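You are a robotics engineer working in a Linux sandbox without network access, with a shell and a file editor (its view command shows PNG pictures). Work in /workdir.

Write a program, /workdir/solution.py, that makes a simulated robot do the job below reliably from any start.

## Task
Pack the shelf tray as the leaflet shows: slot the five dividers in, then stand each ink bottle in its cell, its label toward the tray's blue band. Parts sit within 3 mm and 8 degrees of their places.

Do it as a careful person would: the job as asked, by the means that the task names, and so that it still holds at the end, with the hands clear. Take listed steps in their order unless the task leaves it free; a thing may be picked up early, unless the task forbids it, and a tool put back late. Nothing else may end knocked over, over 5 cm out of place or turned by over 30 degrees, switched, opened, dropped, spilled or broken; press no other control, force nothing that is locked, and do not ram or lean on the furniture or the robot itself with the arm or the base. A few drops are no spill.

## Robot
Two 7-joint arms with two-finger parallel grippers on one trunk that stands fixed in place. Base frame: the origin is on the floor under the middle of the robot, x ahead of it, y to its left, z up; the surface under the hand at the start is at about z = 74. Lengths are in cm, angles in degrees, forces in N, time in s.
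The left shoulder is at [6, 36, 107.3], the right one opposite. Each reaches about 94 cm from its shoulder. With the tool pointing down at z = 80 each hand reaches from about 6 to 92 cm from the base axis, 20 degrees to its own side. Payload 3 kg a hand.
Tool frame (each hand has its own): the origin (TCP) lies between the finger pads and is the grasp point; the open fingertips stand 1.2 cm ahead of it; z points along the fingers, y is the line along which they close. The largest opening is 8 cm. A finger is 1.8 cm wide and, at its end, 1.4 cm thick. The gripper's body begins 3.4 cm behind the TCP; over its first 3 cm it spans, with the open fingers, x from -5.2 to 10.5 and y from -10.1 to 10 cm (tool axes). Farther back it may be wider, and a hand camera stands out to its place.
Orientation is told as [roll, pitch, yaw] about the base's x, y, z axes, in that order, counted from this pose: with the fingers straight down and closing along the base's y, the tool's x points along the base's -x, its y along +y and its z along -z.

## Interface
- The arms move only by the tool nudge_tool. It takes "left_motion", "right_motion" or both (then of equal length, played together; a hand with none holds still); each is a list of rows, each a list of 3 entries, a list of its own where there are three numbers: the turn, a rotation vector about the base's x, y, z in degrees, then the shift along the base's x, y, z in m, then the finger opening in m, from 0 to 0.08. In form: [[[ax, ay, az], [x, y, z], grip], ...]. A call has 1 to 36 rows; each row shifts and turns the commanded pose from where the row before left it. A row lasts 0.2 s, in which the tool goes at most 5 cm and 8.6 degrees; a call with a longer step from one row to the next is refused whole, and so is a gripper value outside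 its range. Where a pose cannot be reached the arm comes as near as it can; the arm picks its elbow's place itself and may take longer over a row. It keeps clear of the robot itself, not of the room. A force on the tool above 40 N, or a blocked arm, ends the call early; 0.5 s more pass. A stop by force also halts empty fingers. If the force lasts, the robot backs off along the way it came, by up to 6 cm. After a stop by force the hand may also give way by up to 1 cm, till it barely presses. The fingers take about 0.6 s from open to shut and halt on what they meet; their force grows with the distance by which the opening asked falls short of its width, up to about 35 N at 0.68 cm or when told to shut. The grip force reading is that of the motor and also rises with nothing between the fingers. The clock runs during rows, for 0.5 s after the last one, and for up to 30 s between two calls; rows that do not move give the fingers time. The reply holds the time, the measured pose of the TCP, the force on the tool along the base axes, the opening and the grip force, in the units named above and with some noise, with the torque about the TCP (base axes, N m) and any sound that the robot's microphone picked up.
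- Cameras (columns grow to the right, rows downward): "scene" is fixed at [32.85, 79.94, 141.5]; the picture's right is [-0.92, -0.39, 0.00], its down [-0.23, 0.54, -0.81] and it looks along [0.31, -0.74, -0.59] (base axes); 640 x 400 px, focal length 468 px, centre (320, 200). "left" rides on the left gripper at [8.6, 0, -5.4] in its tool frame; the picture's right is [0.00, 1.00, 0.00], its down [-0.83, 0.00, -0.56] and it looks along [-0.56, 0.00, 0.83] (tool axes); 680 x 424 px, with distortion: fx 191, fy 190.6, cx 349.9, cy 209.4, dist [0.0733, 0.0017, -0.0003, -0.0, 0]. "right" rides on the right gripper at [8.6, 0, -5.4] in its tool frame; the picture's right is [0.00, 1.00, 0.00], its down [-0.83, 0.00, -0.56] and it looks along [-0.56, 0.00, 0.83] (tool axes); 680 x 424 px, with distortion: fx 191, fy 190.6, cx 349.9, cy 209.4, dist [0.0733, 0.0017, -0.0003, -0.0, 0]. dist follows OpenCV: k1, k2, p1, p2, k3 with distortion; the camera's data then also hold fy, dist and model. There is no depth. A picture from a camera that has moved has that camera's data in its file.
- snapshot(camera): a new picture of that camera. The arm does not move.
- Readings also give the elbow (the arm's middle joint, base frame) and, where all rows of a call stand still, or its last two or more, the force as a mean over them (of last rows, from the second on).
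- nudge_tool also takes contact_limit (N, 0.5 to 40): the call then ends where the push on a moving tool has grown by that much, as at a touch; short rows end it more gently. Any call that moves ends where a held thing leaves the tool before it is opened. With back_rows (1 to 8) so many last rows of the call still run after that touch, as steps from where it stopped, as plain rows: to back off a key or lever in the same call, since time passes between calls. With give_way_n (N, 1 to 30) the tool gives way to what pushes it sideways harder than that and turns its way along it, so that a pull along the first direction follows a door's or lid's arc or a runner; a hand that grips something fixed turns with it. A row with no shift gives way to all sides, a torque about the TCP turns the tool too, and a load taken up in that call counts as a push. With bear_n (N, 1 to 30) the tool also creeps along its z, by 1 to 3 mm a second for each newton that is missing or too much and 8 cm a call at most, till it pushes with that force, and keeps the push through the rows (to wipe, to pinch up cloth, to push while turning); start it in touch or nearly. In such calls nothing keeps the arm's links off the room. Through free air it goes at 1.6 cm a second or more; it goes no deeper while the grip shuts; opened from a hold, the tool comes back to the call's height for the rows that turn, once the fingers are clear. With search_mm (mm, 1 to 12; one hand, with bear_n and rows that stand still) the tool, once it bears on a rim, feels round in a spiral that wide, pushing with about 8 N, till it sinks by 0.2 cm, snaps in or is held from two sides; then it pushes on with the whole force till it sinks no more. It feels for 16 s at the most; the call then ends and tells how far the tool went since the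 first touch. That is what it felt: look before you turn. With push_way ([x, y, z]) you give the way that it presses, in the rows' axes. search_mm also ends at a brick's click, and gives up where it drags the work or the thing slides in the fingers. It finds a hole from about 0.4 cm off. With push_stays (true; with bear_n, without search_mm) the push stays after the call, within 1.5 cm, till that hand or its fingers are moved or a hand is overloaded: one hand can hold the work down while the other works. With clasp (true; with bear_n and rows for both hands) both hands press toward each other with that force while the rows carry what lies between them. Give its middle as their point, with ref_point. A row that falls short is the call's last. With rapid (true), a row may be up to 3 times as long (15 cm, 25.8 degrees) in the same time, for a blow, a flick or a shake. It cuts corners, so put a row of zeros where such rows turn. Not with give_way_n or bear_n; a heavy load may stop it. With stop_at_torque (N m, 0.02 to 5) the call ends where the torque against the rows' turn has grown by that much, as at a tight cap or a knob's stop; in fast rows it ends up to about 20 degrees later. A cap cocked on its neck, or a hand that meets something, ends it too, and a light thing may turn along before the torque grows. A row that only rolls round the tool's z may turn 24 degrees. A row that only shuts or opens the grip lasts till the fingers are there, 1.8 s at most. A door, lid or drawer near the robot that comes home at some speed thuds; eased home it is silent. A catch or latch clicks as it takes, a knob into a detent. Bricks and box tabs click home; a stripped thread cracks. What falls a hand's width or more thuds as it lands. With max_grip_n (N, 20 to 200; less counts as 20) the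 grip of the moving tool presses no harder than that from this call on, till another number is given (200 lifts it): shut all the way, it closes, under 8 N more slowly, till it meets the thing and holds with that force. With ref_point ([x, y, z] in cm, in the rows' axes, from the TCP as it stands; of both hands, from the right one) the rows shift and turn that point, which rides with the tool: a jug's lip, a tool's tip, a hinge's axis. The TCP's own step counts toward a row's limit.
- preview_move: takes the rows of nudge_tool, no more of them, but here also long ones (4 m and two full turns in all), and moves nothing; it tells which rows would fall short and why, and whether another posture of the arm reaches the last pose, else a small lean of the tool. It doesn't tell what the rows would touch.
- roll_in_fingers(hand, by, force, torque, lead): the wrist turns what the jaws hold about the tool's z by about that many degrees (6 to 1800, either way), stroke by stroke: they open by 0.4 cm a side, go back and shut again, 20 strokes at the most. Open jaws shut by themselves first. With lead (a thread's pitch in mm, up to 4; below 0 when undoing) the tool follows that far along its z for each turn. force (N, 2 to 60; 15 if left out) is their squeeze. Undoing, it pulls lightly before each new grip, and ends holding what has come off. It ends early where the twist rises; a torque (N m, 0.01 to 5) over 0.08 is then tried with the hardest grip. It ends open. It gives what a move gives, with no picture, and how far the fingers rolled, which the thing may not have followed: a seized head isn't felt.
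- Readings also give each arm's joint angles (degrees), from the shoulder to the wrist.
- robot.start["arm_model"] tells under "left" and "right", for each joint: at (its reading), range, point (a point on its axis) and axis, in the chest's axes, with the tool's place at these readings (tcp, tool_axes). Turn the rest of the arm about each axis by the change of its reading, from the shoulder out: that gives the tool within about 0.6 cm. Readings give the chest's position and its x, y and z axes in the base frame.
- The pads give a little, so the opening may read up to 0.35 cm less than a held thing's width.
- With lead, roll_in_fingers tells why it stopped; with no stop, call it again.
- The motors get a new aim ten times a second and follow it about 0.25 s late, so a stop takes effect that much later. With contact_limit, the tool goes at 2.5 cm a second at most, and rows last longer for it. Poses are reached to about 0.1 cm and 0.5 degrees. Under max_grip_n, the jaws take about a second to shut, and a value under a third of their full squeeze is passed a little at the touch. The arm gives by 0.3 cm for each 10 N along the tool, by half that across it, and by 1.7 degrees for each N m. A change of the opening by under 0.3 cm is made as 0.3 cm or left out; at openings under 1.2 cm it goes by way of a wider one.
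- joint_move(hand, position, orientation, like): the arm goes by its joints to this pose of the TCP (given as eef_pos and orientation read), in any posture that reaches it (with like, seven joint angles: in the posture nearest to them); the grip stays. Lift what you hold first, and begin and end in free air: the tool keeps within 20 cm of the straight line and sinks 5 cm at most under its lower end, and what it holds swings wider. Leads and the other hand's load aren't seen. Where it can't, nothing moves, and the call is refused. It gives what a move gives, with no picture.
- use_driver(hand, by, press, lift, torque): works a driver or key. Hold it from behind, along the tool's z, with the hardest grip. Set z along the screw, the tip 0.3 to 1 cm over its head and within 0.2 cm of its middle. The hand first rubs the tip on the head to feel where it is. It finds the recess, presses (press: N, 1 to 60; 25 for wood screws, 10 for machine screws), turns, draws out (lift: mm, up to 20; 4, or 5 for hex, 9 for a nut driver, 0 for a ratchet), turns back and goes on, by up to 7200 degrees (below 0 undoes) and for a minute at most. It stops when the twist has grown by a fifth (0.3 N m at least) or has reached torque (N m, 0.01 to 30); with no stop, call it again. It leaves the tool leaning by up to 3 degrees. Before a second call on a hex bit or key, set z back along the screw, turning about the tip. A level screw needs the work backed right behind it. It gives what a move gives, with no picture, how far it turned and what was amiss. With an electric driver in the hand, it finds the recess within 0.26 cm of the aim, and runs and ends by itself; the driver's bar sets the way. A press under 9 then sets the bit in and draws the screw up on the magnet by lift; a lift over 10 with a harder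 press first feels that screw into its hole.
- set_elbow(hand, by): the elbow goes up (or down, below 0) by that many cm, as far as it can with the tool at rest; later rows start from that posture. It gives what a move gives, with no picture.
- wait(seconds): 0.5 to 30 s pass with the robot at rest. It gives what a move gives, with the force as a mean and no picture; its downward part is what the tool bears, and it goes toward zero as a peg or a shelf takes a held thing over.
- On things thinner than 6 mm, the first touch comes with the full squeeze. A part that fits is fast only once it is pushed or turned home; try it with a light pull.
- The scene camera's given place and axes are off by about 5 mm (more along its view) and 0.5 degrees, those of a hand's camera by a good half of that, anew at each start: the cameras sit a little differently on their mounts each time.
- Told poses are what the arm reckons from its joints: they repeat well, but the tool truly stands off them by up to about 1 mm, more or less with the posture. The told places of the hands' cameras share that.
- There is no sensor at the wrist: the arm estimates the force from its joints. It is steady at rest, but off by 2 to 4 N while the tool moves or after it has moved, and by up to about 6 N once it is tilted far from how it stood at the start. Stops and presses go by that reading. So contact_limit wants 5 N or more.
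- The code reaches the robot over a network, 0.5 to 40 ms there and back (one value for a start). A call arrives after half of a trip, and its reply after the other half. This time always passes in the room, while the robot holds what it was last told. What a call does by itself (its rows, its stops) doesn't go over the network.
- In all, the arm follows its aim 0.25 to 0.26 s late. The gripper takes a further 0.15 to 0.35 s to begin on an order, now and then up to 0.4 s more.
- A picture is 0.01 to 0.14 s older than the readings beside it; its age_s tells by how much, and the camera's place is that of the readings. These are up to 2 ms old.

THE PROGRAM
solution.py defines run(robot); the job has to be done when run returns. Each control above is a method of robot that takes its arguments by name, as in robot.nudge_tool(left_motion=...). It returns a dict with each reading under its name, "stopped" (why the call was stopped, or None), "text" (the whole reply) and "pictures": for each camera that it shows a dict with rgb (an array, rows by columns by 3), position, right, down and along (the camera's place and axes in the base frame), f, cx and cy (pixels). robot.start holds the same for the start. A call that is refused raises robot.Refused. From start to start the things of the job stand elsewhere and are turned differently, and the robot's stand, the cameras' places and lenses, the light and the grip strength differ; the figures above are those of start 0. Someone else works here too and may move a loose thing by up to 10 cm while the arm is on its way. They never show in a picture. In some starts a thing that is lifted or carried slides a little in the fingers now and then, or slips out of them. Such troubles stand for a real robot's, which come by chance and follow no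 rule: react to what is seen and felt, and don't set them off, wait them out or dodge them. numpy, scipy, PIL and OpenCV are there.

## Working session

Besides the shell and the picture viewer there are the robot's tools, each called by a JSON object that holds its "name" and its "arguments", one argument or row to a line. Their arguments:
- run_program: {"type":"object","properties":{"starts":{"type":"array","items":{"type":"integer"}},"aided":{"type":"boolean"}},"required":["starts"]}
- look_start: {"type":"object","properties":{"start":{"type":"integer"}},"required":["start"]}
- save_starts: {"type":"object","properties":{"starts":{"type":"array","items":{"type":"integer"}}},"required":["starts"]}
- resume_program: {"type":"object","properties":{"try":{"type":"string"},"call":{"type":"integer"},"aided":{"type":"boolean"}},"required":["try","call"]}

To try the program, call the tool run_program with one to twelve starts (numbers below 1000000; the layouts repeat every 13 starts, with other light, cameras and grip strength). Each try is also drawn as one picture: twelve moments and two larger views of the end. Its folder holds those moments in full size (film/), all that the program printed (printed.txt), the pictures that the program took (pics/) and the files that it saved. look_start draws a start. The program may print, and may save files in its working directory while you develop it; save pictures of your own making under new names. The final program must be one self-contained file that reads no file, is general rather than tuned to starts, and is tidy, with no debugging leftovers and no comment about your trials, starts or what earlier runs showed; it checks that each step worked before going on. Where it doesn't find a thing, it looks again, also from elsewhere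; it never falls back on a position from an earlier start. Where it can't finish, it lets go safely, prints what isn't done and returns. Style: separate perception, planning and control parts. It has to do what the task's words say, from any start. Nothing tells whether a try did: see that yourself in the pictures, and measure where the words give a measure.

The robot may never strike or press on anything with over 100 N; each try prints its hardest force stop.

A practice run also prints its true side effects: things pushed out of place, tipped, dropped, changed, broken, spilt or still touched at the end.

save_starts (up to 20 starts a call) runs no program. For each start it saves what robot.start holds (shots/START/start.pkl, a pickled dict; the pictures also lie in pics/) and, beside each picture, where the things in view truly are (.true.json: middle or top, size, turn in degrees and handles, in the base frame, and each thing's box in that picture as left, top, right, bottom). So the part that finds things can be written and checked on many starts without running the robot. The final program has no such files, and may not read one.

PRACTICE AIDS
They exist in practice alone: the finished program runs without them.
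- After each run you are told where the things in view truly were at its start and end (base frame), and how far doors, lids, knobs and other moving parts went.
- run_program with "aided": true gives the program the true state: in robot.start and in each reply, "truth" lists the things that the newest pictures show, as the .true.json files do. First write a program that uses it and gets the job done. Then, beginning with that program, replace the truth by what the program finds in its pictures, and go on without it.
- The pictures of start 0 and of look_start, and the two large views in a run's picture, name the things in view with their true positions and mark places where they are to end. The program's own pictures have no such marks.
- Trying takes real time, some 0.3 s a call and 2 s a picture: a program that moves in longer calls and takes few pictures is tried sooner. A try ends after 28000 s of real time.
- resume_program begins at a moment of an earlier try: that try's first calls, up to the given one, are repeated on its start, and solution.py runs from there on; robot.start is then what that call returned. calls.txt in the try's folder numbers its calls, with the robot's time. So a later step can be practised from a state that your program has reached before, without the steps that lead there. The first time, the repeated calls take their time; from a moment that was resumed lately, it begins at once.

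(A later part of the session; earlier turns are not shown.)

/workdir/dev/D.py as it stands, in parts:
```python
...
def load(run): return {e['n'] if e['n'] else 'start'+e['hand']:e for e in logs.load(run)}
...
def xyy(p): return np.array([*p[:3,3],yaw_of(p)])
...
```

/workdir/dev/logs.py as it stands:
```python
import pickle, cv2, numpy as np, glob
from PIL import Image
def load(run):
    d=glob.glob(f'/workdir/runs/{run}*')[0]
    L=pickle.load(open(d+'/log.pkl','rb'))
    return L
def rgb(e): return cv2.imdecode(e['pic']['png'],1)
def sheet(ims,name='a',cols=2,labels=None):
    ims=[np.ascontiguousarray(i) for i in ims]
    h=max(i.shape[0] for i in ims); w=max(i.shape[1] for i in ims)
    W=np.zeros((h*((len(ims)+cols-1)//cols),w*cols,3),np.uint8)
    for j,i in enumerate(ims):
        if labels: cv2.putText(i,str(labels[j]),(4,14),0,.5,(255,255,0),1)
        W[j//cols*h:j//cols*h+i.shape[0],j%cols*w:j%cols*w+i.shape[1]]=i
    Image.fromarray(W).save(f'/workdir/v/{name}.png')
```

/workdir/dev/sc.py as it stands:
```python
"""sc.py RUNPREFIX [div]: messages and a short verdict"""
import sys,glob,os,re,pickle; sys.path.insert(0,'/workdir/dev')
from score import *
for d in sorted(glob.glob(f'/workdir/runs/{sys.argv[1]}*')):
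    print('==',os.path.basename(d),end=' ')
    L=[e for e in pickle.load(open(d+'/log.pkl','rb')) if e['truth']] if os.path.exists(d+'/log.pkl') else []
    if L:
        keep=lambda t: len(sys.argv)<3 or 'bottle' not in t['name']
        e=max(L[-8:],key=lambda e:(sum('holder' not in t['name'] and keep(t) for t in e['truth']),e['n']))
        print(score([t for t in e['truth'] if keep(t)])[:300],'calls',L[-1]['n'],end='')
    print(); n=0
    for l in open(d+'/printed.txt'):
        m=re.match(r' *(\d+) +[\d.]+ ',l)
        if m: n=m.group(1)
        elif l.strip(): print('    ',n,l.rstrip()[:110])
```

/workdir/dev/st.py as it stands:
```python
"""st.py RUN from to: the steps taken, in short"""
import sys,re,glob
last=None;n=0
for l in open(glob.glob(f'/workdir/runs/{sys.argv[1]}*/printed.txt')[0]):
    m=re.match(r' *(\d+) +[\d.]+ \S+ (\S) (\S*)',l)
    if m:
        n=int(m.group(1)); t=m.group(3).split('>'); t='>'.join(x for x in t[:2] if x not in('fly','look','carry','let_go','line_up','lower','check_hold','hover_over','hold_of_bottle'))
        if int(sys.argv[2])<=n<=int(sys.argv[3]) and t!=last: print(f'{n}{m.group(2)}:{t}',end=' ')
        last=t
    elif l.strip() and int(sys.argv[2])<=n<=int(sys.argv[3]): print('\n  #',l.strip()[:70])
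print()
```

{"name": "run_program", "arguments": {
  "starts": [130,131,132,133,134,135,136,137,138,139,141,142]
}}

```text
start 130: the program ran to its end; ended at 445 s after 254 calls; force stops 0; side effects: none; picture: runs/026_start130/film.png
truly, at the start (base frame, cm): shelf tray middle [59.3, 4.1, 76.0], turned -83.0 degrees; long divider middle [78.9, 36.9, 76.6], turned -72.0 degrees; short divider middle [67.6, 41.2, 76.6], turned 18.0 degrees; short divider middle [69.2, 35.9, 76.6], turned 18.0 degrees; short divider middle [70.9, 30.7, 76.6], turned 18.0 degrees; short divider middle [72.6, 25.4, 76.6], turned 18.0 degrees; red ink bottle middle [75.2, -21.6, 77.9], turned -103.0 degrees; red ink bottle middle [62.4, -16.4, 77.9], turned -10.0 degrees; orange ink bottle middle [75.8, 9.6, 77.9], turned 108.0 degrees; orange ink bottle middle [60.9, -24.7, 77.9], turned -79.0 degrees; green ink bottle middle [73.2, -13.3, 77.9], turned -37.0 degrees; green ink bottle middle [57.0, -38.9, 77.9], turned -81.0 degrees; blue ink bottle middle [83.8, -25.7, 77.9], turned -29.0 degrees; blue ink bottle middle [40.6, -25.6, 77.9], turned 84.0 degrees; purple ink bottle middle [70.5, -29.4, 77.9], turned -99.0 degrees; purple ink bottle middle [43.2, -0.4, 77.9], turned -149.0 degrees
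truly, at the end (base frame, cm): shelf tray middle [59.2, 4.3, 76.0], turned -84.0 degrees; long divider middle [59.2, 4.3, 76.2], turned -84.0 degrees; short divider middle [58.4, 11.8, 76.2], turned 6.0 degrees; short divider middle [58.9, 6.8, 76.2], turned 6.0 degrees; short divider middle [59.5, 1.8, 76.2], turned 6.0 degrees; short divider middle [60.0, -3.1, 76.2], turned 6.0 degrees; red ink bottle middle [60.5, 14.6, 78.3], turned -83.0 degrees; red ink bottle middle [55.5, 14.1, 78.3], turned -84.0 degrees; orange ink bottle middle [56.1, 9.0, 78.3], turned -84.0 degrees; orange ink bottle middle [61.1, 9.6, 78.3], turned -83.0 degrees; green ink bottle middle [56.6, 4.2, 78.3], turned -84.0 degrees; green ink bottle middle [61.7, 4.6, 78.3], turned -83.0 degrees; blue ink bottle middle [62.2, -0.4, 78.3], turned -83.0 degrees; blue ink bottle middle [57.3, -0.9, 78.3], turned -83.0 degrees; purple ink bottle middle [62.9, -5.3, 78.3], turned -84.0 degrees; purple ink bottle middle [57.7, -5.9, 78.3], turned -83.0 degrees

start 131: the program ran to its end; ended at 533 s after 299 calls; force stops 0; side effects: none; picture: runs/026_start131/film.png
truly, at the start (base frame, cm): shelf tray middle [68.1, 4.5, 76.0], turned -171.0 degrees; long divider middle [72.6, 26.7, 76.6], turned -113.0 degrees; short divider middle [66.8, 37.3, 76.6], turned -23.0 degrees; short divider middle [64.7, 32.2, 76.6], turned -23.0 degrees; short divider middle [62.5, 27.2, 76.6], turned -23.0 degrees; short divider middle [60.4, 22.1, 76.6], turned -23.0 degrees; red ink bottle middle [82.0, -21.1, 77.9], turned 5.0 degrees; red ink bottle middle [69.2, -38.8, 77.9], turned 120.0 degrees; orange ink bottle middle [55.7, -23.2, 77.9], turned -92.0 degrees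; orange ink bottle middle [67.5, -18.4, 77.9], turned -103.0 degrees; green ink bottle middle [40.9, -18.1, 77.9], turned 19.0 degrees; green ink bottle middle [50.1, -51.3, 77.9], turned 56.0 degrees; blue ink bottle middle [54.1, -13.4, 77.9], turned -177.0 degrees; blue ink bottle middle [78.1, -10.0, 77.9], turned 154.0 degrees; purple ink bottle middle [58.2, -49.6, 77.9], turned 95.0 degrees; purple ink bottle middle [93.4, -32.4, 77.9], turned -62.0 degrees
truly, at the end (base frame, cm): shelf tray middle [68.6, 4.7, 76.0], turned -171.0 degrees; long divider middle [68.6, 4.8, 76.2], turned 9.0 degrees; short divider middle [76.0, 6.0, 76.2], turned -81.0 degrees; short divider middle [71.0, 5.2, 76.2], turned -81.0 degrees; short divider middle [66.1, 4.3, 76.2], turned -81.0 degrees; short divider middle [61.2, 3.5, 76.2], turned -81.0 degrees; red ink bottle middle [78.2, 8.9, 78.3], turned -171.0 degrees; red ink bottle middle [78.9, 3.9, 78.3], turned -171.0 degrees; orange ink bottle middle [73.3, 8.1, 78.3], turned -170.0 degrees; orange ink bottle middle [73.9, 3.1, 78.3], turned -171.0 degrees; green ink bottle middle [69.1, 2.2, 78.3], turned -171.0 degrees; green ink bottle middle [68.3, 7.2, 78.3], turned -171.0 degrees; blue ink bottle middle [64.0, 1.5, 78.3], turned -171.0 degrees; blue ink bottle middle [63.3, 6.4, 78.3], turned -171.0 degrees; purple ink bottle middle [59.2, 0.7, 78.3], turned -81.0 degrees; purple ink bottle middle [58.3, 5.7, 78.3], turned -172.0 degrees

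start 132: the program ran to its end; ended at 475 s after 272 calls; force stops 0; side effects: none; picture: runs/026_start132/film.png
truly, at the start (base frame, cm): shelf tray middle [52.9, 9.7, 76.0], turned -9.0 degrees; long divider middle [67.4, 39.1, 76.6], turned -61.0 degrees; short divider middle [55.5, 41.0, 76.6], turned 29.0 degrees; short divider middle [58.2, 36.2, 76.6], turned 29.0 degrees; short divider middle [60.8, 31.4, 76.6], turned 29.0 degrees; short divider middle [63.5, 26.6, 76.6], turned 29.0 degrees; red ink bottle middle [50.3, -17.2, 77.9], turned -163.0 degrees; red ink bottle middle [90.8, -31.2, 77.9], turned 56.0 degrees; orange ink bottle middle [82.6, -10.8, 77.9], turned -41.0 degrees; orange ink bottle middle [67.5, -27.0, 77.9], turned 52.0 degrees; green ink bottle middle [74.5, 2.4, 77.9], turned -162.0 degrees; green ink bottle middle [82.9, -22.1, 77.9], turned -30.0 degrees; blue ink bottle middle [68.0, -5.5, 77.9], turned -64.0 degrees; blue ink bottle middle [41.4, -34.7, 77.9], turned 84.0 degrees; purple ink bottle middle [46.1, -8.0, 77.9], turned -2.0 degrees; purple ink bottle middle [73.6, -17.5, 77.9], turned -105.0 degrees
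truly, at the end (base frame, cm): shelf tray middle [52.7, 9.6, 76.0], turned -9.0 degrees; long divider middle [52.7, 9.5, 76.2], turned -9.0 degrees; short divider middle [45.3, 10.7, 76.2], turned -99.0 degrees; short divider middle [50.3, 9.9, 76.2], turned -99.0 degrees; short divider middle [55.2, 9.2, 76.2], turned -99.0 degrees; short divider middle [60.2, 8.4, 76.2], turned -99.0 degrees; red ink bottle middle [43.2, 13.5, 78.3], turned -8.0 degrees; red ink bottle middle [42.5, 8.6, 78.3], turned -8.0 degrees; orange ink bottle middle [47.5, 7.8, 78.3], turned -9.0 degrees; orange ink bottle middle [48.1, 12.7, 78.3], turned -9.0 degrees; green ink bottle middle [53.2, 12.1, 78.3], turned -9.0 degrees; green ink bottle middle [52.3, 7.0, 78.3], turned -9.0 degrees; blue ink bottle middle [58.1, 11.3, 78.3], turned -9.0 degrees; blue ink bottle middle [57.3, 6.3, 78.3], turned -10.0 degrees; purple ink bottle middle [62.3, 5.5, 78.3], turned -9.0 degrees; purple ink bottle middle [63.0, 10.7, 78.3], turned -9.0 degrees

start 133: the program ran to its end; ended at 499 s after 272 calls; force stops 0; side effects: none; picture: runs/026_start133/film.png
truly, at the start (base frame, cm): shelf tray middle [75.8, 4.7, 76.0], turned -89.0 degrees; long divider middle [77.7, 37.3, 76.6], turned -117.0 degrees; short divider middle [72.6, 48.3, 76.6], turned -27.0 degrees; short divider middle [70.1, 43.4, 76.6], turned -27.0 degrees; short divider middle [67.6, 38.5, 76.6], turned -27.0 degrees; short divider middle [65.1, 33.6, 76.6], turned -27.0 degrees; red ink bottle middle [68.9, -36.8, 77.9], turned -27.0 degrees; red ink bottle middle [51.3, -7.6, 77.9], turned 131.0 degrees; orange ink bottle middle [87.4, 8.9, 77.9], turned -84.0 degrees; orange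 ink bottle middle [62.6, -13.8, 77.9], turned 27.0 degrees; green ink bottle middle [89.2, -15.0, 77.9], turned 61.0 degrees; green ink bottle middle [69.6, -28.8, 77.9], turned 56.0 degrees; blue ink bottle middle [55.7, -23.1, 77.9], turned 173.0 degrees; blue ink bottle middle [84.5, -37.8, 77.9], turned 62.0 degrees; purple ink bottle middle [60.3, 3.6, 77.9], turned 65.0 degrees; purple ink bottle middle [81.6, -25.4, 77.9], turned 65.0 degrees
truly, at the end (base frame, cm): shelf tray middle [75.8, 4.9, 76.0], turned -89.0 degrees; long divider middle [75.8, 4.9, 76.2], turned -89.0 degrees; short divider middle [75.7, 12.4, 76.2], turned 1.0 degrees; short divider middle [75.8, 7.4, 76.2], turned 1.0 degrees; short divider middle [75.8, 2.4, 76.2], turned 1.0 degrees; short divider middle [76.0, -2.6, 76.2], turned 1.0 degrees; red ink bottle middle [73.1, 14.9, 78.3], turned -90.0 degrees; red ink bottle middle [78.1, 15.0, 78.3], turned -89.0 degrees; orange ink bottle middle [73.3, 10.0, 78.3], turned -90.0 degrees; orange ink bottle middle [78.2, 10.0, 78.3], turned -89.0 degrees; green ink bottle middle [73.2, 4.8, 78.3], turned -89.0 degrees; green ink bottle middle [78.2, 5.0, 78.3], turned -89.0 degrees; blue ink bottle middle [78.5, -0.1, 78.3], turned -89.0 degrees; blue ink bottle middle [73.6, -0.2, 78.3], turned -90.0 degrees; purple ink bottle middle [78.4, -5.1, 78.3], turned -89.0 degrees; purple ink bottle middle [73.4, -5.1, 78.3], turned -90.0 degrees

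start 134: the program ran to its end; ended at 438 s after 254 calls; force stops 0; side effects: none; picture: runs/026_start134/film.png
truly, at the start (base frame, cm): shelf tray middle [55.5, 13.1, 76.0], turned 99.0 degrees; long divider middle [83.2, 49.0, 76.6], turned -61.0 degrees; short divider middle [71.3, 51.0, 76.6], turned 29.0 degrees; short divider middle [73.9, 46.2, 76.6], turned 29.0 degrees; short divider middle [76.6, 41.4, 76.6], turned 29.0 degrees; short divider middle [79.2, 36.6, 76.6], turned 29.0 degrees; red ink bottle middle [88.8, -14.5, 77.9], turned 160.0 degrees; red ink bottle middle [81.2, -5.7, 77.9], turned -3.0 degrees; orange ink bottle middle [73.7, 25.8, 77.9], turned 3.0 degrees; orange ink bottle middle [58.9, -15.2, 77.9], turned 97.0 degrees; green ink bottle middle [84.5, 20.7, 77.9], turned 145.0 degrees; green ink bottle middle [72.0, -19.7, 77.9], turned -171.0 degrees; blue ink bottle middle [77.1, 8.8, 77.9], turned -179.0 degrees; blue ink bottle middle [69.1, -30.8, 77.9], turned 63.0 degrees; purple ink bottle middle [81.3, -13.8, 77.9], turned 143.0 degrees; purple ink bottle middle [60.9, -7.1, 77.9], turned 72.0 degrees
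truly, at the end (base frame, cm): shelf tray middle [55.9, 13.3, 76.0], turned 98.0 degrees; long divider middle [55.9, 13.4, 76.2], turned -82.0 degrees; short divider middle [56.9, 5.9, 76.2], turned 8.0 degrees; short divider middle [56.2, 10.8, 76.2], turned 8.0 degrees; short divider middle [55.6, 15.9, 76.2], turned 8.0 degrees; short divider middle [54.9, 20.8, 76.2], turned 8.0 degrees; red ink bottle middle [59.6, 3.8, 78.3], turned 101.0 degrees; red ink bottle middle [54.8, 3.0, 78.3], turned 97.0 degrees; orange ink bottle middle [59.2, 8.7, 78.3], turned 98.0 degrees; orange ink bottle middle [54.2, 8.1, 78.3], turned 97.0 degrees; green ink bottle middle [53.5, 13.1, 78.3], turned 98.0 degrees; green ink bottle middle [58.3, 13.8, 78.3], turned 98.0 degrees; blue ink bottle middle [52.8, 18.1, 78.3], turned 98.0 degrees; blue ink bottle middle [57.8, 18.6, 78.3], turned 97.0 degrees; purple ink bottle middle [57.0, 23.6, 78.3], turned 98.0 degrees; purple ink bottle middle [52.1, 22.9, 78.3], turned 97.0 degrees

start 135: the program ran to its end; ended at 551 s after 298 calls; force stops 0; side effects: none; picture: runs/026_start135/film.png
truly, at the start (base frame, cm): shelf tray middle [75.0, -0.2, 76.0], turned -176.0 degrees; long divider middle [84.2, 31.1, 76.6], turned -100.0 degrees; short divider middle [76.2, 40.2, 76.6], turned -10.0 degrees; short divider middle [75.2, 34.8, 76.6], turned -10.0 degrees; short divider middle [74.2, 29.4, 76.6], turned -10.0 degrees; short divider middle [73.3, 24.0, 76.6], turned -10.0 degrees; red ink bottle middle [80.2, -35.3, 77.9], turned -89.0 degrees; red ink bottle middle [91.5, -28.5, 77.9], turned 138.0 degrees; orange ink bottle middle [75.7, -14.6, 77.9], turned -39.0 degrees; orange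 ink bottle middle [60.5, -11.8, 77.9], turned -90.0 degrees; green ink bottle middle [52.7, -16.6, 77.9], turned 95.0 degrees; green ink bottle middle [45.1, -23.8, 77.9], turned 61.0 degrees; blue ink bottle middle [54.6, -0.7, 77.9], turned -143.0 degrees; blue ink bottle middle [84.3, -45.2, 77.9], turned 139.0 degrees; purple ink bottle middle [81.2, -24.9, 77.9], turned -126.0 degrees; purple ink bottle middle [51.0, -38.5, 77.9], turned -1.0 degrees
truly, at the end (base frame, cm): shelf tray middle [75.1, -0.6, 76.0], turned -176.0 degrees; long divider middle [75.1, -0.6, 76.2], turned 4.0 degrees; short divider middle [77.6, -0.5, 76.2], turned -86.0 degrees; short divider middle [72.6, -0.8, 76.2], turned -86.0 degrees; short divider middle [67.6, -1.2, 76.2], turned -86.0 degrees; short divider middle [82.6, -0.1, 76.2], turned -86.0 degrees; red ink bottle middle [85.3, -2.3, 78.3], turned -173.0 degrees; red ink bottle middle [84.8, 2.6, 78.3], turned -176.0 degrees; orange ink bottle middle [80.0, 2.2, 78.3], turned -177.0 degrees; orange ink bottle middle [80.3, -2.8, 78.3], turned -176.0 degrees; green ink bottle middle [74.9, 1.8, 78.3], turned -175.0 degrees; green ink bottle middle [75.4, -3.0, 78.3], turned -176.0 degrees; blue ink bottle middle [70.3, -3.5, 78.3], turned -175.0 degrees; blue ink bottle middle [70.0, 1.4, 78.3], turned -176.0 degrees; purple ink bottle middle [64.9, 1.2, 78.3], turned -176.0 degrees; purple ink bottle middle [65.4, -3.9, 78.3], turned -176.0 degrees

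start 136: the program ran to its end; ended at 472 s after 253 calls; force stops 0; side effects: none; picture: runs/026_start136/film.png
truly, at the start (base frame, cm): shelf tray middle [50.0, 10.0, 76.0], turned -17.0 degrees; long divider middle [73.0, 33.1, 76.6], turned -115.0 degrees; short divider middle [67.6, 43.9, 76.6], turned -25.0 degrees; short divider middle [65.3, 38.9, 76.6], turned -25.0 degrees; short divider middle [62.9, 34.0, 76.6], turned -25.0 degrees; short divider middle [60.5, 29.0, 76.6], turned -25.0 degrees; red ink bottle middle [85.3, -28.3, 77.9], turned 148.0 degrees; red ink bottle middle [75.3, -34.2, 77.9], turned -36.0 degrees; orange ink bottle middle [81.7, 7.6, 77.9], turned -124.0 degrees; orange ink bottle middle [66.3, -3.7, 77.9], turned 108.0 degrees; green ink bottle middle [72.5, -11.5, 77.9], turned -97.0 degrees; green ink bottle middle [63.0, -27.1, 77.9], turned -25.0 degrees; blue ink bottle middle [57.5, -14.1, 77.9], turned 103.0 degrees; blue ink bottle middle [81.0, -10.5, 77.9], turned -47.0 degrees; purple ink bottle middle [71.2, 12.1, 77.9], turned 108.0 degrees; purple ink bottle middle [54.5, -3.4, 77.9], turned 134.0 degrees
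truly, at the end (base frame, cm): shelf tray middle [50.4, 9.9, 76.0], turned -18.0 degrees; long divider middle [50.4, 9.9, 76.2], turned -18.0 degrees; short divider middle [43.3, 12.2, 76.2], turned -108.0 degrees; short divider middle [48.0, 10.6, 76.2], turned -108.0 degrees; short divider middle [52.8, 9.1, 76.2], turned -108.0 degrees; short divider middle [57.6, 7.6, 76.2], turned -108.0 degrees; red ink bottle middle [40.3, 10.6, 78.3], turned -18.0 degrees; red ink bottle middle [41.8, 15.2, 78.3], turned -18.0 degrees; orange ink bottle middle [45.0, 8.9, 78.3], turned -18.0 degrees; orange ink bottle middle [46.4, 13.8, 78.3], turned -19.0 degrees; green ink bottle middle [51.4, 12.3, 78.3], turned -19.0 degrees; green ink bottle middle [49.8, 7.4, 78.3], turned -18.0 degrees; blue ink bottle middle [55.9, 10.8, 78.3], turned -18.0 degrees; blue ink bottle middle [54.5, 5.9, 78.3], turned -18.0 degrees; purple ink bottle middle [59.3, 4.5, 78.3], turned -19.0 degrees; purple ink bottle middle [60.7, 9.2, 78.3], turned -18.0 degrees

start 137: the program ran to its end; ended at 460 s after 263 calls; force stops 0; side effects: none; picture: runs/026_start137/film.png
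truly, at the start (base frame, cm): shelf tray middle [60.8, 5.1, 76.0], turned -85.0 degrees; long divider middle [63.7, 42.7, 76.6], turned -59.0 degrees; short divider middle [51.7, 44.2, 76.6], turned 31.0 degrees; short divider middle [54.6, 39.5, 76.6], turned 31.0 degrees; short divider middle [57.4, 34.8, 76.6], turned 31.0 degrees; short divider middle [60.3, 30.1, 76.6], turned 31.0 degrees; red ink bottle middle [73.8, -15.8, 77.9], turned 15.0 degrees; red ink bottle middle [79.9, 4.6, 77.9], turned -111.0 degrees; orange ink bottle middle [49.3, 5.3, 77.9], turned -156.0 degrees; orange ink bottle middle [45.7, -7.0, 77.9], turned 161.0 degrees; green ink bottle middle [61.0, -14.3, 77.9], turned 164.0 degrees; green ink bottle middle [62.0, -21.5, 77.9], turned -70.0 degrees; blue ink bottle middle [80.4, -24.2, 77.9], turned 93.0 degrees; blue ink bottle middle [47.8, -41.7, 77.9], turned -59.0 degrees; purple ink bottle middle [80.9, -40.2, 77.9], turned -32.0 degrees; purple ink bottle middle [72.7, -24.1, 77.9], turned 55.0 degrees
truly, at the end (base frame, cm): shelf tray middle [60.8, 5.5, 76.0], turned -86.0 degrees; long divider middle [60.9, 5.5, 76.2], turned -86.0 degrees; short divider middle [60.3, 13.0, 76.2], turned 4.0 degrees; short divider middle [60.6, 8.0, 76.2], turned 4.0 degrees; short divider middle [61.0, 3.0, 76.2], turned 4.0 degrees; short divider middle [61.4, -2.0, 76.2], turned 4.0 degrees; red ink bottle middle [62.5, 15.6, 78.3], turned -86.0 degrees; red ink bottle middle [57.6, 15.2, 78.3], turned -86.0 degrees; orange ink bottle middle [63.0, 10.6, 78.3], turned -86.0 degrees; orange ink bottle middle [57.9, 10.3, 78.3], turned -86.0 degrees; green ink bottle middle [58.4, 5.2, 78.3], turned -86.0 degrees; green ink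 bottle middle [63.3, 5.6, 78.3], turned -86.0 degrees; blue ink bottle middle [58.7, 0.4, 78.3], turned -81.0 degrees; blue ink bottle middle [63.6, 0.6, 78.3], turned -85.0 degrees; purple ink bottle middle [64.0, -4.4, 78.3], turned -84.0 degrees; purple ink bottle middle [58.9, -4.5, 78.3], turned -85.0 degrees

start 138: the program ran to its end; ended at 430 s after 248 calls; force stops 0; side effects: none; picture: runs/026_start138/film.png
truly, at the start (base frame, cm): shelf tray middle [60.3, 7.2, 76.0], turned -154.0 degrees; long divider middle [78.0, 39.7, 76.6], turned -114.0 degrees; short divider middle [72.4, 50.5, 76.6], turned -24.0 degrees; short divider middle [70.1, 45.4, 76.6], turned -24.0 degrees; short divider middle [67.9, 40.4, 76.6], turned -24.0 degrees; short divider middle [65.6, 35.4, 76.6], turned -24.0 degrees; red ink bottle middle [74.2, 22.4, 77.9], turned -19.0 degrees; red ink bottle middle [71.7, -19.0, 77.9], turned 146.0 degrees; orange ink bottle middle [80.4, 5.3, 77.9], turned -170.0 degrees; orange ink bottle middle [77.3, -8.1, 77.9], turned 123.0 degrees; green ink bottle middle [86.5, -11.2, 77.9], turned -48.0 degrees; green ink bottle middle [89.8, -18.8, 77.9], turned -104.0 degrees; blue ink bottle middle [72.0, -27.3, 77.9], turned 137.0 degrees; blue ink bottle middle [76.0, -36.2, 77.9], turned -129.0 degrees; purple ink bottle middle [48.2, -8.1, 77.9], turned 15.0 degrees; purple ink bottle middle [66.2, -36.3, 77.9], turned -99.0 degrees
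truly, at the end (base frame, cm): shelf tray middle [60.7, 7.6, 76.0], turned -154.0 degrees; long divider middle [60.7, 7.6, 76.2], turned -154.0 degrees; short divider middle [67.5, 10.8, 76.2], turned -65.0 degrees; short divider middle [63.0, 8.7, 76.2], turned -64.0 degrees; short divider middle [58.5, 6.5, 76.2], turned -65.0 degrees; short divider middle [53.9, 4.3, 76.2], turned -65.0 degrees; red ink bottle middle [70.9, 9.7, 78.3], turned -154.0 degrees; red ink bottle middle [68.7, 14.1, 78.3], turned -152.0 degrees; orange ink bottle middle [66.3, 7.6, 78.3], turned -154.0 degrees; orange ink bottle middle [64.3, 12.0, 78.3], turned -154.0 degrees; green ink bottle middle [62.0, 5.3, 78.3], turned -155.0 degrees; green ink bottle middle [59.6, 9.9, 78.3], turned -155.0 degrees; blue ink bottle middle [55.2, 7.7, 78.3], turned -155.0 degrees; blue ink bottle middle [57.2, 3.1, 78.3], turned -155.0 degrees; purple ink bottle middle [50.8, 5.4, 78.3], turned -154.0 degrees; purple ink bottle middle [52.8, 0.9, 78.3], turned -156.0 degrees

start 139: the program ran to its end; ended at 527 s after 304 calls; force stops 0; side effects: none; picture: runs/026_start139/film.png
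truly, at the start (base frame, cm): shelf tray middle [57.1, 5.7, 76.0], turned 175.0 degrees; long divider middle [70.5, 30.8, 76.6], turned -103.0 degrees; short divider middle [63.0, 40.2, 76.6], turned -13.0 degrees; short divider middle [61.7, 34.9, 76.6], turned -13.0 degrees; short divider middle [60.4, 29.5, 76.6], turned -13.0 degrees; short divider middle [59.2, 24.2, 76.6], turned -13.0 degrees; red ink bottle middle [45.7, -16.7, 77.9], turned 144.0 degrees; red ink bottle middle [60.9, -25.7, 77.9], turned 71.0 degrees; orange ink bottle middle [55.7, -12.4, 77.9], turned 81.0 degrees; orange ink bottle middle [78.1, -2.2, 77.9], turned -108.0 degrees; green ink bottle middle [68.2, -36.2, 77.9], turned 151.0 degrees; green ink bottle middle [79.1, -26.2, 77.9], turned 77.0 degrees; blue ink bottle middle [80.5, -18.5, 77.9], turned 138.0 degrees; blue ink bottle middle [90.2, -27.0, 77.9], turned 25.0 degrees; purple ink bottle middle [93.5, -38.7, 77.9], turned 41.0 degrees; purple ink bottle middle [78.7, -35.3, 77.9], turned -103.0 degrees
truly, at the end (base frame, cm): shelf tray middle [57.6, 6.1, 76.0], turned 175.0 degrees; long divider middle [57.6, 6.1, 76.2], turned -5.0 degrees; short divider middle [65.1, 5.5, 76.2], turned -95.0 degrees; short divider middle [60.1, 5.9, 76.2], turned -95.0 degrees; short divider middle [55.1, 6.3, 76.2], turned -95.0 degrees; short divider middle [50.2, 6.7, 76.2], turned -95.0 degrees; red ink bottle middle [67.5, 2.8, 78.3], turned 175.0 degrees; red ink bottle middle [67.9, 7.7, 78.3], turned 175.0 degrees; orange ink bottle middle [62.5, 3.3, 78.3], turned 176.0 degrees; orange ink bottle middle [62.9, 8.1, 78.3], turned 176.0 degrees; green ink bottle middle [57.4, 3.6, 78.3], turned 176.0 degrees;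 green ink bottle middle [57.8, 8.4, 78.3], turned 176.0 degrees; blue ink bottle middle [52.6, 4.0, 78.3], turned 175.0 degrees; blue ink bottle middle [52.9, 9.0, 78.3], turned 176.0 degrees; purple ink bottle middle [48.0, 9.5, 78.3], turned 174.0 degrees; purple ink bottle middle [47.5, 4.4, 78.3], turned 176.0 degrees

start 141: the program ran to its end; ended at 503 s after 272 calls; force stops 0; side effects: none; picture: runs/026_start141/film.png
truly, at the start (base frame, cm): shelf tray middle [65.0, 8.8, 76.0], turned 3.0 degrees; long divider middle [76.3, 32.4, 76.6], turned -114.0 degrees; short divider middle [70.7, 43.2, 76.6], turned -24.0 degrees; short divider middle [68.5, 38.2, 76.6], turned -24.0 degrees; short divider middle [66.2, 33.2, 76.6], turned -24.0 degrees; short divider middle [63.9, 28.2, 76.6], turned -24.0 degrees; red ink bottle middle [72.2, -22.3, 77.9], turned -81.0 degrees; red ink bottle middle [49.6, -13.3, 77.9], turned -57.0 degrees; orange ink bottle middle [45.3, 5.0, 77.9], turned 155.0 degrees; orange ink bottle middle [73.1, -11.4, 77.9], turned 110.0 degrees; green ink bottle middle [84.1, 12.5, 77.9], turned -132.0 degrees; green ink bottle middle [67.1, -37.0, 77.9], turned -3.0 degrees; blue ink bottle middle [85.2, -23.6, 77.9], turned 107.0 degrees; blue ink bottle middle [61.2, -5.1, 77.9], turned -140.0 degrees; purple ink bottle middle [82.7, -7.9, 77.9], turned 138.0 degrees; purple ink bottle middle [50.2, -30.5, 77.9], turned 121.0 degrees
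truly, at the end (base frame, cm): shelf tray middle [65.0, 8.7, 76.0], turned 3.0 degrees; long divider middle [65.0, 8.6, 76.2], turned 3.0 degrees; short divider middle [57.6, 8.2, 76.2], turned -87.0 degrees; short divider middle [62.6, 8.5, 76.2], turned -87.0 degrees; short divider middle [67.5, 8.8, 76.2], turned -87.0 degrees; short divider middle [72.5, 9.0, 76.2], turned -86.0 degrees; red ink bottle middle [55.2, 5.6, 78.3], turned 3.0 degrees; red ink bottle middle [54.9, 10.6, 78.3], turned 2.0 degrees; orange ink bottle middle [60.1, 5.8, 78.3], turned 3.0 degrees; orange ink bottle middle [59.9, 10.8, 78.3], turned 3.0 degrees; green ink bottle middle [65.2, 6.0, 78.3], turned 4.0 degrees; green ink bottle middle [64.9, 11.2, 78.3], turned 3.0 degrees; blue ink bottle middle [70.3, 6.3, 78.3], turned 4.0 degrees; blue ink bottle middle [69.9, 11.4, 78.3], turned 3.0 degrees; purple ink bottle middle [75.1, 6.6, 78.3], turned 3.0 degrees; purple ink bottle middle [74.9, 11.6, 78.3], turned 2.0 degrees

start 142: the program ran to its end; ended at 471 s after 255 calls; force stops 0; side effects: none; picture: runs/026_start142/film.png
truly, at the start (base frame, cm): shelf tray middle [48.0, 3.2, 76.0], turned 122.0 degrees; long divider middle [63.1, 32.1, 76.6], turned -100.0 degrees; short divider middle [55.1, 41.1, 76.6], turned -10.0 degrees; short divider middle [54.1, 35.7, 76.6], turned -10.0 degrees; short divider middle [53.1, 30.3, 76.6], turned -10.0 degrees; short divider middle [52.1, 24.9, 76.6], turned -10.0 degrees; red ink bottle middle [75.5, -20.0, 77.9], turned 59.0 degrees; red ink bottle middle [53.3, -18.7, 77.9], turned -180.0 degrees; orange ink bottle middle [72.6, -7.8, 77.9], turned 108.0 degrees; orange ink bottle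 middle [84.3, -29.1, 77.9], turned 98.0 degrees; green ink bottle middle [72.9, 0.1, 77.9], turned 77.0 degrees; green ink bottle middle [61.6, -31.7, 77.9], turned -91.0 degrees; blue ink bottle middle [68.9, 8.0, 77.9], turned -76.0 degrees; blue ink bottle middle [64.0, -20.1, 77.9], turned 173.0 degrees; purple ink bottle middle [91.3, -19.3, 77.9], turned -165.0 degrees; purple ink bottle middle [66.1, -39.4, 77.9], turned 104.0 degrees
truly, at the end (base frame, cm): shelf tray middle [47.9, 2.8, 76.0], turned 122.0 degrees; long divider middle [47.9, 2.7, 76.2], turned -58.0 degrees; short divider middle [51.8, -3.6, 76.2], turned -148.0 degrees; short divider middle [49.2, 0.6, 76.2], turned -148.0 degrees; short divider middle [46.6, 4.8, 76.2], turned -148.0 degrees; short divider middle [44.0, 9.1, 76.2], turned -149.0 degrees; red ink bottle middle [55.2, -4.3, 78.3], turned 122.0 degrees; red ink bottle middle [51.1, -7.1, 78.3], turned 121.0 degrees; orange ink bottle middle [48.4, -2.8, 78.3], turned 121.0 degrees; orange ink bottle middle [52.7, -0.2, 78.3], turned 122.0 degrees; green ink bottle middle [45.9, 1.4, 78.3], turned 121.0 degrees; green ink bottle middle [50.0, 4.1, 78.3], turned 122.0 degrees; blue ink bottle middle [47.4, 8.3, 78.3], turned 121.0 degrees; blue ink bottle middle [43.3, 5.7, 78.3], turned 122.0 degrees; purple ink bottle middle [44.9, 12.4, 78.3], turned 122.0 degrees; purple ink bottle middle [40.6, 10.0, 78.3], turned 122.0 degrees
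```

```bash
cd /workdir && python dev/sc.py 026; python dev/st.py 026_start131 130 299; cat src/3_bottle.py
```

```text
== 026_start130 
     254 The tray is packed.
     254 cpu 44
== 026_start131 
     143 Setback: the green bottle slipped out of the fingers.
     299 The tray is packed.
     299 cpu 51
== 026_start132 
     224 Setback: the green bottle is not where it was.
     272 The tray is packed.
     272 cpu 43
== 026_start133 
     272 The tray is packed.
     272 cpu 49
== 026_start134 
     254 The tray is packed.
     254 cpu 40
== 026_start135 
     178 Setback: the purple bottle slipped out of the fingers.
     298 The tray is packed.
     298 cpu 58
== 026_start136 
     253 The tray is packed.
     253 cpu 43
== 026_start137 
     210 Setback: the green bottle slipped out of the fingers.
     263 The tray is packed.
     263 cpu 45
== 026_start138 
     248 The tray is packed.
     248 cpu 44
== 026_start139 
     98 Setback: the short divider slipped out of the fingers.
     161 Setback: the green bottle slipped out of the fingers.
     304 The tray is packed.
     304 cpu 52
== 026_start141 
     272 The tray is packed.
     272 cpu 47
== 026_start142 
     255 The tray is packed.
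     255 cpu 42
134r:read_label 137r:take 143r:pack 
  # Setback: the green bottle slipped out of the fingers.
144r:empty_hand 147r: 148r:read_label 153r:take 160r:pack 168r:take 175r:pack 182r:take 188r:pack 196r:take 202r:stand 209r:take 216l:pack 223l:take 229l:pack 236l:take 243r:pack 251r:take 258r:pack 265r:take 272r:stand 279r:take 285r:pack 294r:inspect 298r:finish 
  # The tray is packed.

  # cpu 51



# ======================================================================================
# Perception: the bottles, by their coloured outlines, cap tops and labels
# ======================================================================================

BODY_ROUNDING = 0.5
DISC_RADIUS = 0.98
EDGE_INSET = 0.7        # pixels by which a glossy thing's colour ends short of its outline
LABEL_LOW, LABEL_HIGH = 2.16, 4.41
MIRRORING = ("green", "purple")     # glass that mirrors brown card changes its hue, but still steps toward it


def bottle_blocks(pose):
    cap = (BOTTLE_HEIGHT - SHOULDER_HEIGHT) / 2
    return [Block(pose @ frame(z=SHOULDER_HEIGHT / 2), (BOTTLE_HALF, BOTTLE_HALF, SHOULDER_HEIGHT / 2), BODY_ROUNDING),
            Block(pose @ frame(z=SHOULDER_HEIGHT + cap), (CAP_RADIUS, CAP_RADIUS, cap), CAP_RADIUS)]


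def disc_outline():
    outs = np.array([frame(yaw=yaw)[:3, 0] for yaw in range(0, 360, 36)])
    return np.array([DISC_RADIUS * outs + [0, 0, BOTTLE_HEIGHT], np.cross([0, 0, 1], outs), outs])


def bottle_outline(eye, labelled):
    """Where the colour ends for an eye in the bottle's frame: points, their tangents and outward ways."""
    half = np.array([BOTTLE_HALF, BOTTLE_HALF, SHOULDER_HEIGHT / 2]) - BODY_ROUNDING
    axes, rows = np.eye(3), []
    for k in range(3):
        for a, b in grid((-1, 1), (-1, 1))[..., None] * axes[[k - 1, k - 2]]:
            middle = (a + b) * half + [0, 0, SHOULDER_HEIGHT / 2]
            out = np.cross(axes[k], middle - eye)
            out *= np.sign(out @ (a + b)) / np.linalg.norm(out)
            if min(out @ a, out @ b) > -0.05:
                rows += [(middle + t * half * axes[k] + BODY_ROUNDING * out, axes[k], out)
                         for t in (-0.9, -0.45, 0, 0.45, 0.9)]
    if eye[2] - BOTTLE_HEIGHT > 0.3 * np.linalg.norm(eye[:2]):
        rows += list(disc_outline().transpose(1, 0, 2))
    if labelled and -eye[1] - BOTTLE_HALF > 0.3 * np.linalg.norm(eye[::2] - [0, LABEL_HIGH]):
        for x in (-1.3, 0, 1.3):
            rows += [((x, -BOTTLE_HALF, LABEL_LOW), axes[0], axes[2]), ((x, -BOTTLE_HALF, LABEL_HIGH), axes[0], -axes[2])]
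    return np.array(rows).reshape(-1, 3, 3).transpose(1, 0, 2)


def edge_marks(view, colour, pose, outline, search, blocks=()):
    """Finds where a colour ends, up to search cm from each point of an outline. Also counts those in sight."""
    points, tangents, outs = outline
    placed = apply(pose, points)
    seen = view.sees(placed, blocks)
    if not seen.any():
        return Marks(view, np.zeros((0, 3)), np.zeros((0, 2)), np.zeros((0, 2)), np.zeros(0)), 0
    points, placed = points[seen], placed[seen]
    pixels = view.project(placed)
    way = view.project(placed + 0.05 * tangents[seen] @ pose[:3, :3].T) - pixels
    normals = way[:, ::-1] * [1, -1] / (np.linalg.norm(way, axis=1, keepdims=True) + 1e-9)
    normals *= np.sign(((view.project(placed + 0.05 * outs[seen] @ pose[:3, :3].T) - pixels) * normals).sum(1))[:, None]
    reach = max(2.0, search * view.focal[0] / np.linalg.norm(placed - view.eye, axis=1).mean())
    steps = np.arange(-np.ceil(reach) - 3, np.ceil(reach) + 3.1, 0.5)
    line = pixels[:, None] + steps[None, :, None] * normals[:, None]
    rgb = sum(view.sample(line + k * (normals[:, ::-1] * [1, -1])[:, None]) for k in (-1, 0, 1)) / 3
    like = likeness(ndimage.uniform_filter1d(rgb, 3, axis=1), colour, faint=0.06)
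    tint = rgb - rgb.mean(-1, keepdims=True)
    across = tint[:, :-10] - tint[:, 10:]
    across /= np.linalg.norm(across, axis=-1, keepdims=True) + 1e-6
    fall = ((tint[:, 3:-7] - tint[:, 7:-3]) * across).sum(-1)
    inner = np.maximum(like[:, :-10], like[:, 2:-8])
    if colour in MIRRORING:
        inner = np.maximum(inner, ramp(np.abs(wrap(hue_of(across + 1)[0] - HUES[colour][0])), 45, 30))
    gate = inner * (1 - 0.9 * like[:, 10:])
    crest = (fall[:, 1:-1] >= np.maximum(fall[:, :-2], fall[:, 2:])) * (fall * gate)[:, 1:-1]
    best = (crest * np.exp(-0.5 * (steps[6:-6] / reach) ** 2)).argmax(1) + 1
    rows = np.arange(len(points))
    low, peak, high = (fall[rows, best + k] for k in (-1, 0, 1))
    offset = steps[best + 5] + 0.5 * np.clip((high - low) / (2 * (2 * peak - low - high) + 1e-9), -1, 1)
    found = (crest[rows, best - 1] > 0.015) & (gate[rows, best] > 0.3)
    marks = Marks(view, points[found], (pixels + (offset[:, None] + EDGE_INSET) * normals)[found], normals[found],
                  0.25 + 0.02 / peak[found])
    return marks, len(points)


def own_cap(pose):
    return Block(pose @ frame(z=6.7), (1.3, 1.3, 1.0))


def fit_outline(views, colour, outline, place, spread, blocks=(), searches=(0.8, 0.4, 0.2)):
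    """Fits the pose place(x) to the views; outline(view, pose) gives the points at which the colour ends."""
    x = np.zeros(len(spread))
    for search in searches:
        pose = place(x)
        hits = [edge_marks(view, colour, pose, outline(view, pose), search, [own_cap(pose), *blocks]) for view in views]

        def misses(x):
            pose = place(x)
            return np.concatenate([marks.misses(pose) for marks, _ in hits])

        x = solve(misses, x, spread)
    count = sum(count for _, count in hits)
    return Fit(place(x), (np.abs(misses(x)) < 3).sum() / max(12, count), count)


def fit_bottle(views, colour, pose, spread, blocks=(), labelled=False, searches=(0.8, 0.4, 0.2)):
    """Fits a bottle near a pose: on its level if spread has three entries, freely if it has six."""
    def outline(view, pose):
        return bottle_outline(apply(inverse(pose), view.eye), labelled)

    middle = frame(z=BOTTLE_HEIGHT / 2)
    return fit_outline(views, colour, outline, lambda x: shifted(pose @ middle, x) @ inverse(middle), spread, blocks, searches)


def colours_facing(view, pose, points, normals, blocks):
    """The colours of those points of a thing's surface that face the camera and are not hidden."""
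    rays, placed = apply(inverse(pose), view.eye) - points, apply(pose, points)
    facing = (rays * normals).sum(1) > 0.25 * np.linalg.norm(rays, axis=1)
    return view.colours(placed)[facing & view.sees(placed, blocks)]


def lacks_cap(view, pose, blocks=()):
    """Whether a picture is plainly light where a bottle's black cap would be."""
    outs = disc_outline()[2]
    points = np.vstack([radius * outs + [0, 0, z] for radius, z in ((CAP_RADIUS, 6.6), (CAP_RADIUS, 7.3), (1.2, 7.8))])
    normals = np.vstack([outs, outs, 0 * outs + [0, 0, 1]])
    rgb = colours_facing(view, pose, points, normals, [bottle_blocks(pose)[0], *blocks])
    return len(rgb) >= 8 and np.percentile(rgb.max(1), 25) > 0.7


def bottle_filling(view, colour, pose, blocks=()):
    """How much of a bottle's coloured surface is in sight, and how well the picture fits there."""
    band = grid((-1.2, 0, 1.2), (-BOTTLE_HALF,), (1.3, 4.9))
    points = np.vstack([apply(frame(yaw=yaw), band) for yaw in (0, 90, 180, 270)]
                       + [grid((-x, x), (-x, x), (z,)) for x, z in ((1.55, SHOULDER_HEIGHT), (0.4, BOTTLE_HEIGHT))])
    normals = np.repeat([[0, -1, 0], [1, 0, 0], [0, 1, 0], [-1, 0, 0], [0, 0, 1]], [6, 6, 6, 6, 8], axis=0)
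    rgb = colours_facing(view, pose, points, normals, [own_cap(pose), *blocks])
    fits = len(rgb) > 0 and not lacks_cap(view, pose, blocks)
    return len(rgb) / 14, likeness(rgb, colour).mean() if fits else 0.0


def label_evidence(view, colour, pose, blocks=()):
    """For each of the four faces, from -y round by +x: above 0 where the label shows, below 0 where it doesn't."""
    evidence = np.zeros(4)
    for k in range(4):
        face = pose @ frame(yaw=90 * k)
        label = apply(face, grid(np.linspace(-1.2, 1.2, 5), (-BOTTLE_HALF,), (2.6, 3.0, 3.4, 3.8, 4.1)))
        ray = view.eye - label[12]
        slant, distance = -face[:3, 1] @ ray / np.linalg.norm(ray), np.linalg.norm(ray)
        seen = view.sees(label, blocks)
        if slant < 0.2 or seen.sum() < 6:
            continue
        rgb = view.colours(label)[seen]
        coloured = likeness(rgb, colour).mean()
        pale = ((hue_of(rgb)[1] < 0.25) & (rgb.max(-1) > 0.25)).mean()
        weight = seen.mean() * ramp(slant, 0.15, 0.45) * min(1.0, (25 / distance) ** 2)
        evidence[k] = weight * (ramp(coloured, 0.35, 0.15) * ramp(pale, 0.3, 0.6) - ramp(coloured, 0.5, 0.8))
    return evidence


def cap_tops(view, step=0.2):
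    """Guesses at standing bottles: coloured discs in dark rings, at the height of a cap. Rows of colour, x, y."""
    xs, ys = (np.arange(c - 32, c + 32, step) for c in view.eye[:2])
    plane = grid(xs, ys, [TABLE_Z + BOTTLE_HEIGHT]).reshape(len(xs), len(ys), 3)
    pixels = view.project(plane)
    rgb = view.sample(pixels)
    rise = view.eye[2] - plane[0, 0, 2]
    usable = view.inside(pixels, 6) & (np.linalg.norm(plane - view.eye, axis=-1) < 2.6 * rise)
    radius = np.linalg.norm(grid(*[np.arange(-8, 9) * step] * 2), axis=1).reshape(17, 17)

    def mean(image, low, high):
        kernel = ((radius >= low) & (radius < high)).astype(np.float32)
        return cv2.filter2D(image.astype(np.float32), -1, kernel / kernel.sum())

    value = rgb.max(-1)
    dark = ramp(mean(value, 1.15, 1.4) / (mean(value, 0, 0.85) + 0.01), 0.95, 0.45)
    guesses = []
    for colour in COLOURS:
        score = mean(likeness(rgb, colour), 0, 0.85) * dark * usable
        peaks = np.argwhere((score > 0.35) & (score == ndimage.maximum_filter(score, 15)))
        guesses += [(score[i, j], colour, xs[i], ys[j]) for i, j in peaks]
    return [guess[1:] for guess in sorted(guesses, reverse=True)[:24]]


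def fit_standing(views, colour, pose, blocks=()):
    """The best fit of an upright bottle near a pose; its yaw is only known to a quarter turn."""
    fits = [fit_bottle(views, colour, pose @ frame(yaw=yaw), (1, 1, 30), blocks) for yaw in (0, 30, 60)]
    return max(fits, key=lambda fit: fit.share)


class BottleHold(Hold):
    """Follows a bottle in the fingers by its outline as the camera saw it at the grasp."""

    def __init__(self, view, colour, pose, labelled):
        self.colour = colour
        self.first = self.pose = inverse(view.tool) @ pose
        points, tangents, outs = outline = bottle_outline(apply(inverse(pose), view.eye), labelled)
        marks, _ = edge_marks(view, colour, pose, outline, 0.2, [own_cap(pose)])
        found = (points[:, None] == marks.points).all(2).any(1)
        ahead = Marks(view, marks.points + 0.1 * outs[found], marks.pixels, marks.normals, marks.sigma)
        off = 0.1 * marks.misses(pose) / (marks.misses(pose) - ahead.misses(pose))
        self.outline = np.array([marks.points + off[:, None] * outs[found], tangents[found], outs[found]])[:, np.abs(off) < 0.2]

    def measure(self, views):
        """Updates the bottle's pose in the tool's frame; tells whether the pictures showed it."""
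        def place(x):
            return rigid([x[0], 0, x[1]], turn([0, x[2], 0])) @ self.first @ frame(yaw=x[3])

        views = [view.from_tool() for view in views]
        fits = [fit_outline(views, self.colour, lambda *_: self.outline, place, spread, (), searches)
                for spread, searches in (((0.03, 0.03, 0.3, 0.4), (0.1,)), ((0.1, 0.1, 1.5, 1.5), (0.3, 0.2, 0.1)),
                                         ((0.4, 0.4, 6.0, 6.0), (1.0, 0.6, 0.3, 0.15)))]
        best = max(zip(fits, (0.12, 0.08, 0.0)), key=lambda pair: pair[0].share + pair[1])[0]
        if best.share > 0.4:
            self.pose = best.pose
        return best.share > 0.4
```

```bash
cd /workdir && python - <<'EOF'
import sys; sys.path.insert(0,'/workdir/dev')
from D import *
L=load('026_start131')
last={}
for n,e in L.items():
    if not isinstance(n,int) or not e['state']: continue
    for i,p in enumerate(e['state']['parts']):
        if p['kind']=='purple':
            s=(tuple(np.round(xyy(p['pose']),0)) if not p['held'] else 'held',tuple(np.round(p['faces'],2)),p['missing'],p['place'] is not None)
            if last.get(i)!=s and not (p['place'] is not None and last.get(i,[0,0,0,0])[3]): print(n,e['tag'][:40],i,np.array(s[0]),np.array(s[1]),s[2:],)
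            last[i]=s
EOF
```

```text
35 survey>find_band>fly 11 [ 58. -50.  74.  94.] [ 0.   -1.   -0.37  0.  ] (np.False_, False)
35 survey>find_band>fly 13 [ 93. -32.  74. -65.] [ 0.97  0.    0.   -1.  ] (np.False_, False)
139 take 11 [ 58. -50.  74.   5.] [ 0.42  0.   -1.   -1.  ] (False, False)
148 read_label>fly 11 [ 58. -50.  74.   7.] [ 0.42  0.   -1.   -1.  ] (False, False)
150 read_label>fly 11 [ 58. -50.  74.   5.] [ 0.42  0.   -1.   -0.75] (False, False)
184 take 11 [ 58. -50.  74.   5.] [ 0.42  0.   -1.   -1.  ] (True, False)
188 pack>carry 11 held [ 0.42  0.   -1.   -1.  ] (False, False)
193 pack>let_go 11 [  59.    1.   74. -171.] [ 0.42  0.   -1.   -1.  ] (False, True)
198 take 13 [ 93. -32.  74. -66.] [ 1.  0.  0. -1.] (False, False)
268 take 13 [ 93. -32.  74. -62.] [ 1.  0.  0. -1.] (True, False)
272 stand>carry 13 held [ 1.  0.  0. -1.] (False, False)
276 stand>let_go 13 [ 74. -30.  74. -90.] [ 1.  0.  0. -1.] (False, False)
279 take>hover_over>fly 13 [ 74. -30.  74. -92.] [ 1.  0.  0. -1.] (False, False)
281 take 13 [ 74. -30.  74. -93.] [ 1.   -0.69  0.   -1.  ] (True, False)
285 pack>carry 13 held [ 1.   -0.69  0.   -1.  ] (False, False)
291 pack>let_go 13 [  58.    6.   74. -171.] [ 1.   -0.69  0.   -1.  ] (False, True)
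```

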